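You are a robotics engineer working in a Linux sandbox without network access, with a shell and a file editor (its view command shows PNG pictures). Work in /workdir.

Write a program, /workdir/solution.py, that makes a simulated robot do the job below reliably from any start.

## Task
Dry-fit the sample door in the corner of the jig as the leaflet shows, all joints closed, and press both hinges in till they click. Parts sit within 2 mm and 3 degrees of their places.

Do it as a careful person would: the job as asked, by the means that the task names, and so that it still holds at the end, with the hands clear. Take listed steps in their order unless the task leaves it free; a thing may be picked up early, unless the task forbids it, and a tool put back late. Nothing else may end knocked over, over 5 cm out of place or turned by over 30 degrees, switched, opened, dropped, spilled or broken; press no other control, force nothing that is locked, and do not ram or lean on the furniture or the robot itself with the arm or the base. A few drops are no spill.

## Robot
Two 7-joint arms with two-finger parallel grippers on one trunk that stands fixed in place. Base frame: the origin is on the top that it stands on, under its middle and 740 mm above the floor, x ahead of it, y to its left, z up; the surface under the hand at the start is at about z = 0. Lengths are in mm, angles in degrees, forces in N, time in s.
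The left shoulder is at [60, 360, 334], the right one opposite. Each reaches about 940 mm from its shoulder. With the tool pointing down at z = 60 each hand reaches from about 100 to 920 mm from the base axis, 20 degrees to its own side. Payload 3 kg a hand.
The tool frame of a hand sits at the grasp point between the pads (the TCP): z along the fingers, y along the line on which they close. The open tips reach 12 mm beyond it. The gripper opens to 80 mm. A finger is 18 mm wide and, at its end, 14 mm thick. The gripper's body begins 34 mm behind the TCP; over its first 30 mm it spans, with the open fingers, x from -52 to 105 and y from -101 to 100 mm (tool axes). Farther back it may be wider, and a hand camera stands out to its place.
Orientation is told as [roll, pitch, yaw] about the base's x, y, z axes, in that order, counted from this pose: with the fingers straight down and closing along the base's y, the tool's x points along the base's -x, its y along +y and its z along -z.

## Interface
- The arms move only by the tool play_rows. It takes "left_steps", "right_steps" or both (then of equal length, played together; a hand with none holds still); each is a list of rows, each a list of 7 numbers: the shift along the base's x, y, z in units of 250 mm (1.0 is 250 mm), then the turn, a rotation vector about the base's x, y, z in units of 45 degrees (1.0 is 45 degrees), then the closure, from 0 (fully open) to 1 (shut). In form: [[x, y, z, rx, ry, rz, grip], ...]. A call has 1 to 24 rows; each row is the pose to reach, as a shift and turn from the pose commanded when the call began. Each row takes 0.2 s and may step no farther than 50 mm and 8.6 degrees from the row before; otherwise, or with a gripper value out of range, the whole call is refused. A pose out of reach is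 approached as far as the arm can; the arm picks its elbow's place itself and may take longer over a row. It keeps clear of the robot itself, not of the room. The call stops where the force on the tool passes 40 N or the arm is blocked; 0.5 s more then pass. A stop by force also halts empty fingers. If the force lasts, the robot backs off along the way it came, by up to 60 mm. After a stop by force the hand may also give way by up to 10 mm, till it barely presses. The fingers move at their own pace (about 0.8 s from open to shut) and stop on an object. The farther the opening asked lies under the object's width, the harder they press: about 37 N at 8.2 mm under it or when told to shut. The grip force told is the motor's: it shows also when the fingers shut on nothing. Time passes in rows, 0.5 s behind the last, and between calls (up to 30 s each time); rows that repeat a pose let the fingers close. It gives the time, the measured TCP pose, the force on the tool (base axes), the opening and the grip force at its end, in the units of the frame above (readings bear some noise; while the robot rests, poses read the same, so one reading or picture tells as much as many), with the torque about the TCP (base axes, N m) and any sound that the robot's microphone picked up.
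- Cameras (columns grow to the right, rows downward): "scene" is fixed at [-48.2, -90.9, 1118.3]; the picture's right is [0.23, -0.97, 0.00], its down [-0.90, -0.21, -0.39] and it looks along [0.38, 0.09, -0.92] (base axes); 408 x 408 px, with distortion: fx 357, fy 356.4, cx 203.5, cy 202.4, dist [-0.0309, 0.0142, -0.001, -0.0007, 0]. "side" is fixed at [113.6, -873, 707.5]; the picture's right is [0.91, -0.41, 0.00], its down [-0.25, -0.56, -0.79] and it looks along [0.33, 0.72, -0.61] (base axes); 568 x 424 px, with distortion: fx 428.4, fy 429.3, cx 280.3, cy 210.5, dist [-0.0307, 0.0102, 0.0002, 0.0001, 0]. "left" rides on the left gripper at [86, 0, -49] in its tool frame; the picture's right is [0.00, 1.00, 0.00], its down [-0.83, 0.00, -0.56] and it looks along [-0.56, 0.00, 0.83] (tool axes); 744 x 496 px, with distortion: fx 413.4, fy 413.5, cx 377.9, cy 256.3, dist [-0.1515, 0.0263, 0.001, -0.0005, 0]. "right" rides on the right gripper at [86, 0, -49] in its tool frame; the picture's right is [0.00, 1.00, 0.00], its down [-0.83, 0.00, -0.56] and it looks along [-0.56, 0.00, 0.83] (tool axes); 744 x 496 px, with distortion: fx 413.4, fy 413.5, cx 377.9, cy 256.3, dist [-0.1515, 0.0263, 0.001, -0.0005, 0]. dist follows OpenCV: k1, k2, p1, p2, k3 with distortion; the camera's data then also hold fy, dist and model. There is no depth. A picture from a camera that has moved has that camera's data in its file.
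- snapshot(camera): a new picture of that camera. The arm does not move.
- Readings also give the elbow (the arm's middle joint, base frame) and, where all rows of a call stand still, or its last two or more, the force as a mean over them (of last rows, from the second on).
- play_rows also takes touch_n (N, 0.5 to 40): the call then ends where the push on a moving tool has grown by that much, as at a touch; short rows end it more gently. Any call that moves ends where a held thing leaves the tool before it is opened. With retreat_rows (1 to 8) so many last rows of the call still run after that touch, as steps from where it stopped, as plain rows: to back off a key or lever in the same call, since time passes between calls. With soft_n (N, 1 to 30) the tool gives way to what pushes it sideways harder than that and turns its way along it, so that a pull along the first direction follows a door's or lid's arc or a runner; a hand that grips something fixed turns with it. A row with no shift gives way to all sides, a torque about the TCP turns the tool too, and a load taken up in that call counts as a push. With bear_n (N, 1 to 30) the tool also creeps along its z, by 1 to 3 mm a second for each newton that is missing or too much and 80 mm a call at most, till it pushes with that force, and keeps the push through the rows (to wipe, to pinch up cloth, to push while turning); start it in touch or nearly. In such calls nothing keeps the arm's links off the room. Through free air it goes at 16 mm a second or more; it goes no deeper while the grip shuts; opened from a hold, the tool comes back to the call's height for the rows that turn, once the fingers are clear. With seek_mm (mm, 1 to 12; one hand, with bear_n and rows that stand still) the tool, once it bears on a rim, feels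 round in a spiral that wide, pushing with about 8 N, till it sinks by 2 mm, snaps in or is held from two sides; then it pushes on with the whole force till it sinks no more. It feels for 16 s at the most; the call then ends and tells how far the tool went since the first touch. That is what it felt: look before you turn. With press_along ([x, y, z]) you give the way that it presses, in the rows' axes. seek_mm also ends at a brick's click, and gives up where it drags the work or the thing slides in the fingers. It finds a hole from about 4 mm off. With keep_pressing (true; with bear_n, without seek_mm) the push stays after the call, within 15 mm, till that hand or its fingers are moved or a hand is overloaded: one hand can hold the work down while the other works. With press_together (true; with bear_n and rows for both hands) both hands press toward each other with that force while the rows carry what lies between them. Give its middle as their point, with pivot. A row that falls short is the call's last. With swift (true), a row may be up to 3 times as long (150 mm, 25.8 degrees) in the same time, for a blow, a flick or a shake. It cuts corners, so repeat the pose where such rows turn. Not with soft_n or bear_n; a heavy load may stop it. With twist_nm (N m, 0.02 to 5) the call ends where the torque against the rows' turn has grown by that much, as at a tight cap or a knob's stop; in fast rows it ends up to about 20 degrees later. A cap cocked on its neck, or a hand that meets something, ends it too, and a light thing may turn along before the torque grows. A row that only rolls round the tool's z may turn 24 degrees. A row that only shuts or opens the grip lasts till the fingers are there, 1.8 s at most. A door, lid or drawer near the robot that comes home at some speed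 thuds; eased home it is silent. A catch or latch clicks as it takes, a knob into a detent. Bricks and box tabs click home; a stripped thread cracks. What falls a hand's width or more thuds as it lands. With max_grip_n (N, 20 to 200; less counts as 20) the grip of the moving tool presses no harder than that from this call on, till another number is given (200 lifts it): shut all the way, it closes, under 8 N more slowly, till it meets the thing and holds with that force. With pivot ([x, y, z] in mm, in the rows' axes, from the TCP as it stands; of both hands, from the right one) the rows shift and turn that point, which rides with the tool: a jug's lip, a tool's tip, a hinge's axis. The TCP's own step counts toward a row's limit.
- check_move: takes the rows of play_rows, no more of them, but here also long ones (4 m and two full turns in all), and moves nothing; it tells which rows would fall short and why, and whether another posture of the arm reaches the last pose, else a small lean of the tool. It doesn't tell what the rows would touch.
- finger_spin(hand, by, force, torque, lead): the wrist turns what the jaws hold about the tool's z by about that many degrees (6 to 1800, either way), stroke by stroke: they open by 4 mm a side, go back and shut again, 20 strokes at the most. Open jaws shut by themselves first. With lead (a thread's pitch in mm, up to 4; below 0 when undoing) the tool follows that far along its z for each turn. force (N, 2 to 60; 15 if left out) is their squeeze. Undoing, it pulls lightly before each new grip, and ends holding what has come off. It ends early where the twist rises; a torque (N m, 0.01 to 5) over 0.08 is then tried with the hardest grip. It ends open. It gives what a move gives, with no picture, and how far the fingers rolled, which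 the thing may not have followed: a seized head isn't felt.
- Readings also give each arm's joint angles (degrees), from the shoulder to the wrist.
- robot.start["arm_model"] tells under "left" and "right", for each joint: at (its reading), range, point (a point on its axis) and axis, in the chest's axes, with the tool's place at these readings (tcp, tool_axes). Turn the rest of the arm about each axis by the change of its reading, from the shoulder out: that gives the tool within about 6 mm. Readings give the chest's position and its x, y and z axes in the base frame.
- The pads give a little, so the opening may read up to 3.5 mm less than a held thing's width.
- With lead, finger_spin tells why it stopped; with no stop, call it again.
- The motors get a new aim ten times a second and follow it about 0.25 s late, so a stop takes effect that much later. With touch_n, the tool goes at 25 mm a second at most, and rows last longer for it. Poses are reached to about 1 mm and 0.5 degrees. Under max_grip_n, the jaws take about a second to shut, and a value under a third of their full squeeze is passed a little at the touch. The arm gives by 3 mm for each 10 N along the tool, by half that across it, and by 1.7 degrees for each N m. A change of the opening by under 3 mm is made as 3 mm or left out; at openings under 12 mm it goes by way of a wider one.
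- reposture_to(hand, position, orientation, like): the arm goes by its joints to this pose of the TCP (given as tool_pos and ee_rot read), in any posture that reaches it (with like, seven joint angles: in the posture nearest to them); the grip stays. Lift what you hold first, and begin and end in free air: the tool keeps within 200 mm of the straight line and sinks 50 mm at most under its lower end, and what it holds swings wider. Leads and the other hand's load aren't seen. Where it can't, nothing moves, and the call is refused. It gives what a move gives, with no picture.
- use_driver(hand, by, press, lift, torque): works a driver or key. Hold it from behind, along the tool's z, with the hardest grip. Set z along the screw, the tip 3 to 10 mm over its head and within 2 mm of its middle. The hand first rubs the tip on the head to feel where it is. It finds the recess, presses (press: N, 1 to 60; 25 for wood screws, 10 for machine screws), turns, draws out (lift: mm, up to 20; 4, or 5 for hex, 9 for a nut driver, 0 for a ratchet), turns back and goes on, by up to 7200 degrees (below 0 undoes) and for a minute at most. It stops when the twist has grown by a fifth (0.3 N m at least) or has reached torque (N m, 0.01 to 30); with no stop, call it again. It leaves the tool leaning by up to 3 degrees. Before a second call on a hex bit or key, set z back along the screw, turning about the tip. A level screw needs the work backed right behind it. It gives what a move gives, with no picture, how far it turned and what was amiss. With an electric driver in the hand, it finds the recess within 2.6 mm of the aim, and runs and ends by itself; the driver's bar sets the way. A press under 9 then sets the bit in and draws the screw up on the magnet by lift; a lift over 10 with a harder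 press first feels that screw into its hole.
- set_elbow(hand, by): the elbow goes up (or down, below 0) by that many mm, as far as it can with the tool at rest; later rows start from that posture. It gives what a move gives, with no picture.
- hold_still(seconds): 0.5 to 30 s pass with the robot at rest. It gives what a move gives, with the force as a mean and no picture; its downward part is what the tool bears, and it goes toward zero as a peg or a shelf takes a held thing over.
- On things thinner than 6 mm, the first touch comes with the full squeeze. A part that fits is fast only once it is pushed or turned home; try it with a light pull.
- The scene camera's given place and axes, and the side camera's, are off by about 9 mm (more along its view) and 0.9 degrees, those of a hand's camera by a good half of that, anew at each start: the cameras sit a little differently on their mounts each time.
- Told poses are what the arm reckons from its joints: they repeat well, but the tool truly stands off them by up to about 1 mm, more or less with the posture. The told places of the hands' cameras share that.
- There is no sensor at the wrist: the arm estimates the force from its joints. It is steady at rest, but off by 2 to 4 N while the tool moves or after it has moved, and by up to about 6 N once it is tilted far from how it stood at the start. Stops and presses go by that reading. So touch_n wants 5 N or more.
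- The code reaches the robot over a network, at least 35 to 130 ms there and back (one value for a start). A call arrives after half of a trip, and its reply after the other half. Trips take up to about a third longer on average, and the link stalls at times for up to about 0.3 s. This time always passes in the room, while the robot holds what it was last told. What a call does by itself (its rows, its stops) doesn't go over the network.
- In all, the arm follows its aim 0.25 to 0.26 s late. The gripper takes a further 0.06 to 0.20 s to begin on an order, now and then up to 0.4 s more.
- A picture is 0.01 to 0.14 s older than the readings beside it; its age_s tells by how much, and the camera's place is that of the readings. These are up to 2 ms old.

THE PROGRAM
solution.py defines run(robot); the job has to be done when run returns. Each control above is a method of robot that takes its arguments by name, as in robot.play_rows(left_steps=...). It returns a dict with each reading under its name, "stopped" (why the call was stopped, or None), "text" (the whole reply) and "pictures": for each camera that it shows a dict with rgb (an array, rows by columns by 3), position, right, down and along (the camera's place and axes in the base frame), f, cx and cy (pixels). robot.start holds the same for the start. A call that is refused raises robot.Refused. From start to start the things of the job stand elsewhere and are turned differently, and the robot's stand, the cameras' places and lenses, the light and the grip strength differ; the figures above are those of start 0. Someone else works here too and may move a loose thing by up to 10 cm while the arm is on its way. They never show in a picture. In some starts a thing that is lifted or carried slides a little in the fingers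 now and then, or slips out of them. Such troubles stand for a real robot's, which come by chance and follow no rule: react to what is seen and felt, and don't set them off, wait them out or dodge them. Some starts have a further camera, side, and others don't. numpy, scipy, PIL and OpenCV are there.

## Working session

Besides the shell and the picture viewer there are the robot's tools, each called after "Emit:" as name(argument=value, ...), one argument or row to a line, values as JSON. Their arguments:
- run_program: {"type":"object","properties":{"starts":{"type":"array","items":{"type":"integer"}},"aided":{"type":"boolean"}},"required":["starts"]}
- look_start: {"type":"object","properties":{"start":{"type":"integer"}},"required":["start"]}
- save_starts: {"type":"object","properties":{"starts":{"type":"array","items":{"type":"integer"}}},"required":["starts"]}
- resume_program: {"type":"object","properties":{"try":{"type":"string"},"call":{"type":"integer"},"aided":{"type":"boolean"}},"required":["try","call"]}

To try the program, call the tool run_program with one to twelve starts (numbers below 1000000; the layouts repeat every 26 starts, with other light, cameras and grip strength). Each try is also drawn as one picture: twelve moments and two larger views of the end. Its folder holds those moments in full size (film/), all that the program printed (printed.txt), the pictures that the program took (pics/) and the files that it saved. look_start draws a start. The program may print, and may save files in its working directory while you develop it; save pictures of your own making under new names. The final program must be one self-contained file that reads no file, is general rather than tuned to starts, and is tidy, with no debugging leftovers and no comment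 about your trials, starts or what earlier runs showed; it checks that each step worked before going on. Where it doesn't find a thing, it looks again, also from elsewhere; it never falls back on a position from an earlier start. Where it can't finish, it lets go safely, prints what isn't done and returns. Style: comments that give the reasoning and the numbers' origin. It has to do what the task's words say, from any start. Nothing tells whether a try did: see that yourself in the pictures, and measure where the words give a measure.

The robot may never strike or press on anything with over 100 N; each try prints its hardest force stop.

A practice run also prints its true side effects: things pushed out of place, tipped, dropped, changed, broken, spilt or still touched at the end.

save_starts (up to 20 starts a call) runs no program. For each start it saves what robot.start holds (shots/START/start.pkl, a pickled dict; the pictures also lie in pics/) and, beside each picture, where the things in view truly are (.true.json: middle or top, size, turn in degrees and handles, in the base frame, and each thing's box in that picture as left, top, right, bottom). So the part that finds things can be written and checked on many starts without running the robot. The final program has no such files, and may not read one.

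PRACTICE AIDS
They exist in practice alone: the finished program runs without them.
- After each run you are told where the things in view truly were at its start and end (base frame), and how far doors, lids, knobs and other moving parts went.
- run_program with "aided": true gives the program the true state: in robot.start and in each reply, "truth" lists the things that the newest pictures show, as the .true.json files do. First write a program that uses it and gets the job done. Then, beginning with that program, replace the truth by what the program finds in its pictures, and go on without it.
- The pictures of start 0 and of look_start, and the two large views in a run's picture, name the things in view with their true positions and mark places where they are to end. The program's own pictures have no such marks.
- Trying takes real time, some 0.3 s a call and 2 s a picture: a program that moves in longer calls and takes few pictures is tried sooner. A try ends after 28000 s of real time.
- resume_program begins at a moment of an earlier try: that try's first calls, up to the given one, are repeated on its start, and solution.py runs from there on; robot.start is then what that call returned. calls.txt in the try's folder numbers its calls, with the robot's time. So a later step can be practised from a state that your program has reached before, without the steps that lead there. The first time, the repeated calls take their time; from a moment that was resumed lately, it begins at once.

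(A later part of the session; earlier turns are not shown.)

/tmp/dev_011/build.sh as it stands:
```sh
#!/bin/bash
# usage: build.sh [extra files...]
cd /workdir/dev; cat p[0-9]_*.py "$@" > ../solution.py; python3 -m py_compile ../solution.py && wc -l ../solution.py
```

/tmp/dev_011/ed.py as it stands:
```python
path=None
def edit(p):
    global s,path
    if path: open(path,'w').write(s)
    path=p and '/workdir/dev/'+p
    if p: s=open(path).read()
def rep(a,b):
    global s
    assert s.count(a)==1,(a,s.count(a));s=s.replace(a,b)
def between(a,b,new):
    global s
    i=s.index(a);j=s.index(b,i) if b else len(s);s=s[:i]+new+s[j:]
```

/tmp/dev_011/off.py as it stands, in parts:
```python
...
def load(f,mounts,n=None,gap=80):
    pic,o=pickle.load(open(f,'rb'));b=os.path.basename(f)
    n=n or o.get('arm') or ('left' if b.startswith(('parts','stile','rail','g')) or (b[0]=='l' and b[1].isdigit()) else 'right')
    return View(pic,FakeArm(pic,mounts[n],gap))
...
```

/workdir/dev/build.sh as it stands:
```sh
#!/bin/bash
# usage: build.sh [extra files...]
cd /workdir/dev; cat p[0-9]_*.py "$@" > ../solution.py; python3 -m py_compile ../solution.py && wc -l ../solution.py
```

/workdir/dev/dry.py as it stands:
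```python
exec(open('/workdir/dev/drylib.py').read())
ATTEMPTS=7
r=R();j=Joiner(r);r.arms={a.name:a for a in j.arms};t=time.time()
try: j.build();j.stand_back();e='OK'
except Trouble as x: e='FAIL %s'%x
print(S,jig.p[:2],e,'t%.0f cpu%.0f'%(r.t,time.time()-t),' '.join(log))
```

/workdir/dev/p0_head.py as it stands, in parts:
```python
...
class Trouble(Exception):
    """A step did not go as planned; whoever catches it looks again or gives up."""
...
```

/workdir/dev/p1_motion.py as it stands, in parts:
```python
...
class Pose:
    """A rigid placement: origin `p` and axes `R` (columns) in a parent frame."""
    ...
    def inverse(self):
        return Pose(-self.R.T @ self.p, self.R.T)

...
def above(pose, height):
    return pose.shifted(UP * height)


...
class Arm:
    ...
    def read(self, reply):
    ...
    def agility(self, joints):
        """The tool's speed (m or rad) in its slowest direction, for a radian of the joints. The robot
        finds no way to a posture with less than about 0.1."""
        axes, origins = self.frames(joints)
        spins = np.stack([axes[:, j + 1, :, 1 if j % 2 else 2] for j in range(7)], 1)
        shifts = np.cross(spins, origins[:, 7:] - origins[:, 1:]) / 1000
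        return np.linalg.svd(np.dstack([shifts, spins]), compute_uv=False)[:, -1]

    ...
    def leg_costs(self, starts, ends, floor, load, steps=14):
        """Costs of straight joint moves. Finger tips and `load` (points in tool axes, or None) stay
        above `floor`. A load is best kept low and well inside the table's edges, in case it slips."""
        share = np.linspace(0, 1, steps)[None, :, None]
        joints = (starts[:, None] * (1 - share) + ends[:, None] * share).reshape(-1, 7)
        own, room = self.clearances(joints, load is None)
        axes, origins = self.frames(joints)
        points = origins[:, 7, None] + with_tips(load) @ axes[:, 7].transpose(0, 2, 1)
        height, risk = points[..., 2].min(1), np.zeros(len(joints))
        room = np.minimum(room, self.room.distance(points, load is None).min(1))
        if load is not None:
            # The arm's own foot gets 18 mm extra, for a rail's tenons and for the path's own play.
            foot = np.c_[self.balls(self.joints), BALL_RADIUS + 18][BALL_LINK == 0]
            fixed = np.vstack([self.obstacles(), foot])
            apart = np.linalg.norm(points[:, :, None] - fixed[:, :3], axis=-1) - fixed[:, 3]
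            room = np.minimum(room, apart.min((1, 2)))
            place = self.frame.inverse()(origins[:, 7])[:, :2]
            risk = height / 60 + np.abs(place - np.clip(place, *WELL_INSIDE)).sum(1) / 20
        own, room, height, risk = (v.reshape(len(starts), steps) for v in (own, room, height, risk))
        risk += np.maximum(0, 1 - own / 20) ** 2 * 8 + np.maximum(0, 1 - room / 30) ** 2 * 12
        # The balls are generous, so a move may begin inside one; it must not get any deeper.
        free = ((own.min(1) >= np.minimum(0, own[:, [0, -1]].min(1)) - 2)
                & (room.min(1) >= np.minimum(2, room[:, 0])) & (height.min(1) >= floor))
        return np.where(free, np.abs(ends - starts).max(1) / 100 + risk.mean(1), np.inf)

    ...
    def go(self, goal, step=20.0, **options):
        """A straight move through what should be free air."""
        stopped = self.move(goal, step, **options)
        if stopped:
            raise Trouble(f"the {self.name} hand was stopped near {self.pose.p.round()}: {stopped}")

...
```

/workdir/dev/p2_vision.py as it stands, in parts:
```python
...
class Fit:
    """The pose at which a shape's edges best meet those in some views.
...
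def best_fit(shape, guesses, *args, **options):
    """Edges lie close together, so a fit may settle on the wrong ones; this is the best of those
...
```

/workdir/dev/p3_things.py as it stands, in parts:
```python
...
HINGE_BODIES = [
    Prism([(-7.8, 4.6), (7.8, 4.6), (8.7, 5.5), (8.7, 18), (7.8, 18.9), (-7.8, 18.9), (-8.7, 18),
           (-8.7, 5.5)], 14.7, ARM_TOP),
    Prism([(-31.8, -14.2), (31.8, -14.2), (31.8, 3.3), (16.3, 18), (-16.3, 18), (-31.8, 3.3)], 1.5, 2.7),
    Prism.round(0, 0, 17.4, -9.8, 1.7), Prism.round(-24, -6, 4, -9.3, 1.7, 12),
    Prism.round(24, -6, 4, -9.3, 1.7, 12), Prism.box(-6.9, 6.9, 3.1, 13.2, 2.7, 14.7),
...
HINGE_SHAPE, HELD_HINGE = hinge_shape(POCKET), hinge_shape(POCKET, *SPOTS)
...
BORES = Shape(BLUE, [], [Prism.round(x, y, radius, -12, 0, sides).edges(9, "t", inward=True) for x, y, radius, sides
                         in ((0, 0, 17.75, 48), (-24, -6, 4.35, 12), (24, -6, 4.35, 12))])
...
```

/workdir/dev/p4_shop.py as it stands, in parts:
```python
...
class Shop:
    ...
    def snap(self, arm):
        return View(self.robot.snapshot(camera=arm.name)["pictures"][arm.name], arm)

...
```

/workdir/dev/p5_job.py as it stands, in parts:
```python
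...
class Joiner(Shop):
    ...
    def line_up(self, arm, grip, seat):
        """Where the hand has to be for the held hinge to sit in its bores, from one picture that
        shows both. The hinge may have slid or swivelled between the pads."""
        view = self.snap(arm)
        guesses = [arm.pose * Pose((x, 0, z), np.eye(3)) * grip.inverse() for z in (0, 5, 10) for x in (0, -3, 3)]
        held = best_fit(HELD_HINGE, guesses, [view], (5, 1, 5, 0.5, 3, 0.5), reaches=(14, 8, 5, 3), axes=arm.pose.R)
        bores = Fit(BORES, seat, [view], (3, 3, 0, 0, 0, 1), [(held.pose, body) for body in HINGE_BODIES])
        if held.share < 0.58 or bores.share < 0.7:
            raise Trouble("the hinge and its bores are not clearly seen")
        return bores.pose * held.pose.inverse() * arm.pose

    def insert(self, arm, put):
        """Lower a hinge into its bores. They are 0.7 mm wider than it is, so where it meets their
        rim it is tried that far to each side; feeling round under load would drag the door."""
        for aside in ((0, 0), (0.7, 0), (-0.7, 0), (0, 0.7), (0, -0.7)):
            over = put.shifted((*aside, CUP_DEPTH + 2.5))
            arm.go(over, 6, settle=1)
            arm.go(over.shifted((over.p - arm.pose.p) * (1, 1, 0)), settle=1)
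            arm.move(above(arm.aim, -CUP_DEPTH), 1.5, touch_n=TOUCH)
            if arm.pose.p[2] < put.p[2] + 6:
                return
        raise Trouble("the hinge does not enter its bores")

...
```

```bash
cd /workdir; cat > /tmp/e2.py <<'E'
exec(open('/workdir/dev/ed.py').read())
edit('p1_motion.py')
rep('''for a radian of the joints. The robot
        finds no way to a posture with less than about 0.1."""''','''for a radian of the joints. Under
        about 0.05 the arm is at a dead point, through which the robot often refuses to take a load."""''')
rep('''        own, room, height, risk = (v.reshape(len(starts), steps) for v in (own, room, height, risk))
''','''        own, room, height, risk = (v.reshape(len(starts), steps) for v in (own, room, height, risk))
        if load is not None:
            risk += 6 * np.maximum(0, 1 - self.agility(joints).reshape(-1, steps).min(1, keepdims=True) / 0.07)
''')
edit('p5_job.py')
between('''        shows both. The hinge may have slid or swivelled between the pads."""''','''    def insert(''','''        shows both. The hinge may have slid or swivelled between the pads; if it has slid so far down
        that it hides the bores, the hand rises and looks again."""
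        for _ in range(2):
            view = self.snap(arm)
            guesses = [arm.pose * Pose((x, 0, z), np.eye(3)) * grip.inverse() for z in (0, 5, 10, 18) for x in (0, -3, 3)]
            held = best_fit(HELD_HINGE, guesses, [view], (5, 1, 5, 0.5, 3, 0.5), reaches=(14, 8, 5, 3), axes=arm.pose.R)
            bores = Fit(BORES, seat, [view], (3, 3, 0, 0, 0, 1), [(held.pose, body) for body in HINGE_BODIES])
            if held.share > 0.58 and bores.share > 0.7:
                return bores.pose * held.pose.inverse() * arm.pose
            arm.go(above(arm.aim, 16), 12)
        raise Trouble("the hinge and its bores are not clearly seen")

''')
edit(None)
E
python3 /tmp/e2.py; grep -n -A8 "line_up \[82\]" runs/041_start182/log.txt | cut -c1-170 | head -12;  grep -n -A6 "line_up \[88\]" runs/041_start183/log.txt | cut -c1-170 | head -10
cat > /tmp/dryall.sh <<'E'
cd /workdir; seq 0 25 | OMP_NUM_THREADS=1 OPENBLAS_NUM_THREADS=1 xargs -P2 -I{} sh -c 'python3 dev/dry.py {} > /tmp/dry_{}.txt 2>&1'
E
ls /tmp/dry* | head -3
```

```text
91:  best line_up [82] [22.  62.9 42.7] y90.3 t0.6 moved [ -0.    0.  -16.4] s0.91 w0.84 k0.45
92:  fit line_up [82] [22.2 62.7 31. ] y90.1 t0.0 moved [0. 0. 0.] s0.00 w0.00 k63.25 
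93-  TROUBLE the hinge and its bores are not clearly seen
94-  gap0 r t804 aim [ 10.5  62.7 117.7] d [-0.1 -0.1 -0.2] F [ 0.7  1.9 -0.1] gap 17.5 J [51, 26, -8, 118, 6, 37, 40]  
95-  move r t805 aim [ 10.5  62.7 107.3] d [-1.  -0.6  0. ] F [-0.1  2.5  0.6] gap 17.5 J [51, 27, -8, 118, 6, 36, 39] stopped in row 7 (right hand): the force on the too
96-  best measure [83] [32.6 64.1 48.6] y87.7 t0.2 moved [11.4  1.8  0. ] s0.34 w0.17 k0.36
97-t808 hinge [22.1 62.5 32.3] y90.4 t0.3
98-t816 REVIEW (0.1 0.0 0.1) (-0.0 -0.2 0.1) (0.0 0.0 0.0) (0.0 0.0 0.0) (0.0 0.0 0.0) (0.0 0.0 0.0) (0.0 0.3 0.0) (0.4 -0.0 -0.0)
99-  best measure [85] [22.7 62.4 32.3] y89.6 t0.3 moved [ 0.6 -0.1  0. ] s0.59 w0.40 k0.19
100-t818 hinge [22.7 62.4 32.3] y89.6 t0.3
103:  best line_up [88] [22.2 63.1 36.6] y90.6 t0.2 moved [ -1.1   0.  -22.2] s0.78 w0.25 k0.80
104:  fit line_up [88] [23.  63.1 31. ] y90.0 t0.0 moved [0. 0. 0.] s0.00 w0.00 k63.25 
105-  TROUBLE the hinge and its bores are not clearly seen
106-  gap0 l t871 aim [ 11.3  63.1 117.7] d [0.3 0.1 0. ] F [-0.6 -0.1 -0.1] gap 17.1 J [33, 14, -1, 137, 1, 29, 31]  
107-  move l t873 aim [ 11.3  63.1 113.4] d [-0.3  0.5  0. ] F [-0.5  0.4  1.3] gap 17.1 J [33, 15, -1, 137, 1, 29, 31] stopped in row 4 (left hand): the force on the too
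108-  best measure [89] [33.6 64.3 54.7] y92.0 t0.1 moved [10.9  0.9  0. ] s0.29 w0.24 k0.32
109-t876 hinge [21.8 62.8 32.1] y90.2 t2.0
110-t883 REVIEW (0.2 0.6 0.0) (0.0 0.2 -0.0) (0.0 0.0 0.0) (0.0 0.0 0.0) (0.0 0.0 0.0) (0.0 0.0 0.0) (0.0 0.3 0.0) (0.5 0.7 0.1)
/tmp/dry0.txt
/tmp/dry1.txt
/tmp/dry10.txt
```

```bash
cd /workdir; cp dev/old44/p5_job.py dev/p5_job.py; diff dev/old44/p1_motion.py dev/p1_motion.py; nohup bash /tmp/dryall.sh > /dev/null 2>&1 & sleep 570; ls /tmp/dry_*.txt | wc -l
```

```text
197,198c197,198
<         """The tool's speed (m or rad) in its slowest direction, for a radian of the joints. The robot
<         finds no way to a posture with less than about 0.1."""
---
>         """The tool's speed (m or rad) in its slowest direction, for a radian of the joints. Under
>         about 0.05 the arm is at a dead point, through which the robot often refuses to take a load."""
302a303,304
>         if load is not None:
>             risk += 6 * np.maximum(0, 1 - self.agility(joints).reshape(-1, steps).min(1, keepdims=True) / 0.07)
26
```

```bash
for i in $(seq 56); do pgrep -f dry.py >/dev/null || break; sleep 10; done; for i in $(seq 0 25); do printf "%s | " "$(tail -1 /tmp/dry_$i.txt | cut -d' ' -f1-6)"; printf "new: %s" "$(grep -o 'g[0-9inf]*(h[^)]*)' /tmp/dry_$i.txt | tr '\n' ' ')"; printf " old: %s\n" "$(grep -o 'g[0-9inf]*(h[^)]*)' /tmp/dry$i.txt | tr '\n' ' ')"; done | cut -c1-230; grep -l "!!\|FAIL" /tmp/dry_*.txt
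```

```text
0 [500. 110.] OK t801 cpu62 | new: ginf(h149 t42 o58) g4(h182 t1 o0)  old: ginf(h184 t46 o69) g4(h182 t1 o0) 
1 [500. 160.] OK t821 cpu70 | new:  old: 
2 [500. 160.] OK t803 cpu64 | new: g5(h170 t1 o31) g3(h165 t0 o7)  old: g5(h170 t1 o31) g3(h165 t0 o7) 
3 [500. 260.] OK t818 cpu88 | new: g24(h152 t3 o0) ginf(h570 t0 o98)  old: g23(h152 t3 o0) ginf(h570 t0 o98) 
4 [500. 260.] OK t826 cpu76 | new:  old: 
5 [500. 160.] OK t806 cpu75 | new:  old: 
6 [500. 260.] OK t826 cpu78 | new: g5(h150 t9 o0) g5(h101 t3 o55) ginf(h408 t40 o20)  old: g4(h150 t9 o0) g5(h101 t3 o55) ginf(h408 t40 o20) 
7 [500. 260.] OK t821 cpu79 | new: g5(h170 t1 o32)  old: g5(h170 t1 o32) 
8 [500. 260.] OK t788 cpu77 | new: ginf(h385 t50 o0) g5(h102 t0 o55)  old: ginf(h385 t50 o0) g5(h102 t0 o55) 
9 [450. 260.] OK t846 cpu66 | new: g4(h196 t5 o0)  old: 
10 [500. 210.] OK t861 cpu86 | new: g6(h172 t0 o13) g479(h246 t42 o23)  old: g6(h172 t0 o13) g477(h246 t42 o23) 
11 [500. 260.] OK t821 cpu76 | new: ginf(h268 t45 o0)  old: ginf(h268 t45 o0) 
12 [500. 160.] OK t801 cpu59 | new:  old: 
13 [500. 260.] OK t801 cpu66 | new:  old: 
14 [500. 260.] OK t799 cpu55 | new: ginf(h154 t10 o6)  old: ginf(h154 t10 o6) 
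15 [450. 210.] OK t822 cpu58 | new: ginf(h134 t33 o108) g13(h166 t2 o0)  old: ginf(h134 t33 o108) g12(h166 t2 o0) 
16 [500. 260.] OK t806 cpu69 | new:  old: 
17 [500. 260.] OK t804 cpu73 | new: g4(h153 t2 o0)  old: 
18 [500. 160.] OK t819 cpu58 | new: g5(h101 t2 o60)  old: g5(h101 t2 o60) 
19 [500. 160.] OK t822 cpu61 | new: g1(h101 t0 o51)  old: g1(h101 t0 o51) 
20 [450. 260.] OK t862 cpu53 | new: g76(h150 t25 o123) ginf(h451 t70 o94)  old: 
21 [500. 260.] OK t760 cpu58 | new: g22(h179 t5 o0)  old: g22(h179 t5 o0) 
22 [500. 260.] OK t802 cpu56 | new: g5(h166 t4 o0) g31(h217 t33 o19)  old: g5(h166 t4 o0) g29(h217 t33 o19) 
23 [500. 660.] OK t812 cpu67 | new: g2(h101 t0 o52) g9(h158 t0 o0)  old: 
24 [500. 160.] OK t812 cpu63 | new: g3(h153 t0 o9)  old: g3(h153 t0 o9) 
25 [500. 260.] OK t825 cpu60 | new: g2(h100 t0 o52)  old: g2(h100 t0 o52) 
/tmp/dry_20.txt
/tmp/dry_9.txt
```

```bash
cd /workdir; grep -h "!!" /tmp/dry_20.txt /tmp/dry_9.txt | cut -c1-200; echo; for i in 9 20 23; do head -c 300 /tmp/dry$i.txt; echo; done; tail -1 /tmp/dry_20.txt | cut -c1-700; tail -1 /tmp/dry_23.txt | cut -c1-60; head -3 solution.py; grep -c pickle solution.py
```

```text
   !! jump left [283.   437.   126.77] ['go', 'carry', 'ca2'] [ -17.   19.   14.  158.  130.   -6. -133.] [ -99.    7.   85.  155.  164.  -25. -177.]
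   !! jump left [300.   435.   126.77] ['go', 'carry', 'ca2'] [ -22.   20.   19.  156.  127.   -8. -129.] [ -84.    8.   73.  152.  162.  -26. -173.]

9 [450. 260.] FAIL no arm reaches there t306 cpu9 clo:l1 close_view:NONE clo:l1 close_view:NONE clo:l1 close_view:NONE clo:r1 clo:r2 clo:r4 clo:r1 clo:r2 clo:r1 loo:r21 mov:r8 g3 sli:r1 move_board:NONE drag:NONE move_board:NONE drag:NONE move_board:NONE drag:NONE move_board:NONE drag:NONE move_board
20 [450. 260.] FAIL no arm reaches there t314 cpu11 clo:l1 close_view:NONE clo:l1 close_view:NONE clo:l1 close_view:NONE clo:r1 clo:r2 clo:r4 clo:r1 clo:r2 clo:r1 loo:r21 mov:r5 g2 sli:r1 move_board:NONE drag:NONE move_board:NONE drag:NONE move_board:NONE drag:NONE move_board:NONE drag:NONE move_boa
23 [500. 660.] FAIL neither hand camera could be calibrated t74 cpu0 close_view:NONE close_view:NONE close_view:NONE loo:r17 clo:r20 close_view:NONE loo:r17 clo:r20 close_view:NONE loo:r17 clo:r20 close_view:NONE <neither hand camera could be calibrated>

20 [450. 260.] OK t862 cpu53 clo:l28 clo:l8 clo:l3 clo:l3 clo:l2 clo:r4 clo:r4 clo:r1 clo:r2 clo:r1 mov:r5 g3 sli:l1 mov:l9 g2 sli:r1 mov:l2 g1 pus:r0 mov:l2 g1 pus:r0 mov:l6 g3 pus:r0 mov:l9 g6 pus:r1 mov:l12 g76(h150 t25 o123) sli:l1 mov:l24 ginf(h451 t70 o94) sli:r3 sta:r2 g1 sta:l5 g5 pre:l7 g3 sta:r10 g3 sta:r8 g5 pre:l1 g1
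23 [500. 660.] OK t812 cpu67 clo:l35 clo:l3 clo:l2 clo:l20 c
import itertools
import math

3
```

```bash
cd /workdir; mkdir -p dev/old47; cp dev/p[0-9]_*.py dev/old47/; dev/build.sh; grep -n "pickle\|open(\|truth\|print(" solution.py; awk 'length>125' solution.py | wc -l; python3 -m pyflakes solution.py 2>&1 | head -5; md5sum solution.py
```

```text
2027 ../solution.py
2023:            print(f"Stopped: {trouble}.")
2027:    print("Not done: " + ", ".join(to_do) if to_do else "The door is closed and both hinges have clicked in.")
0
python3.13: No module named pyflakes
4f64060d120ff1836b7744343af1bf5e  solution.py
```

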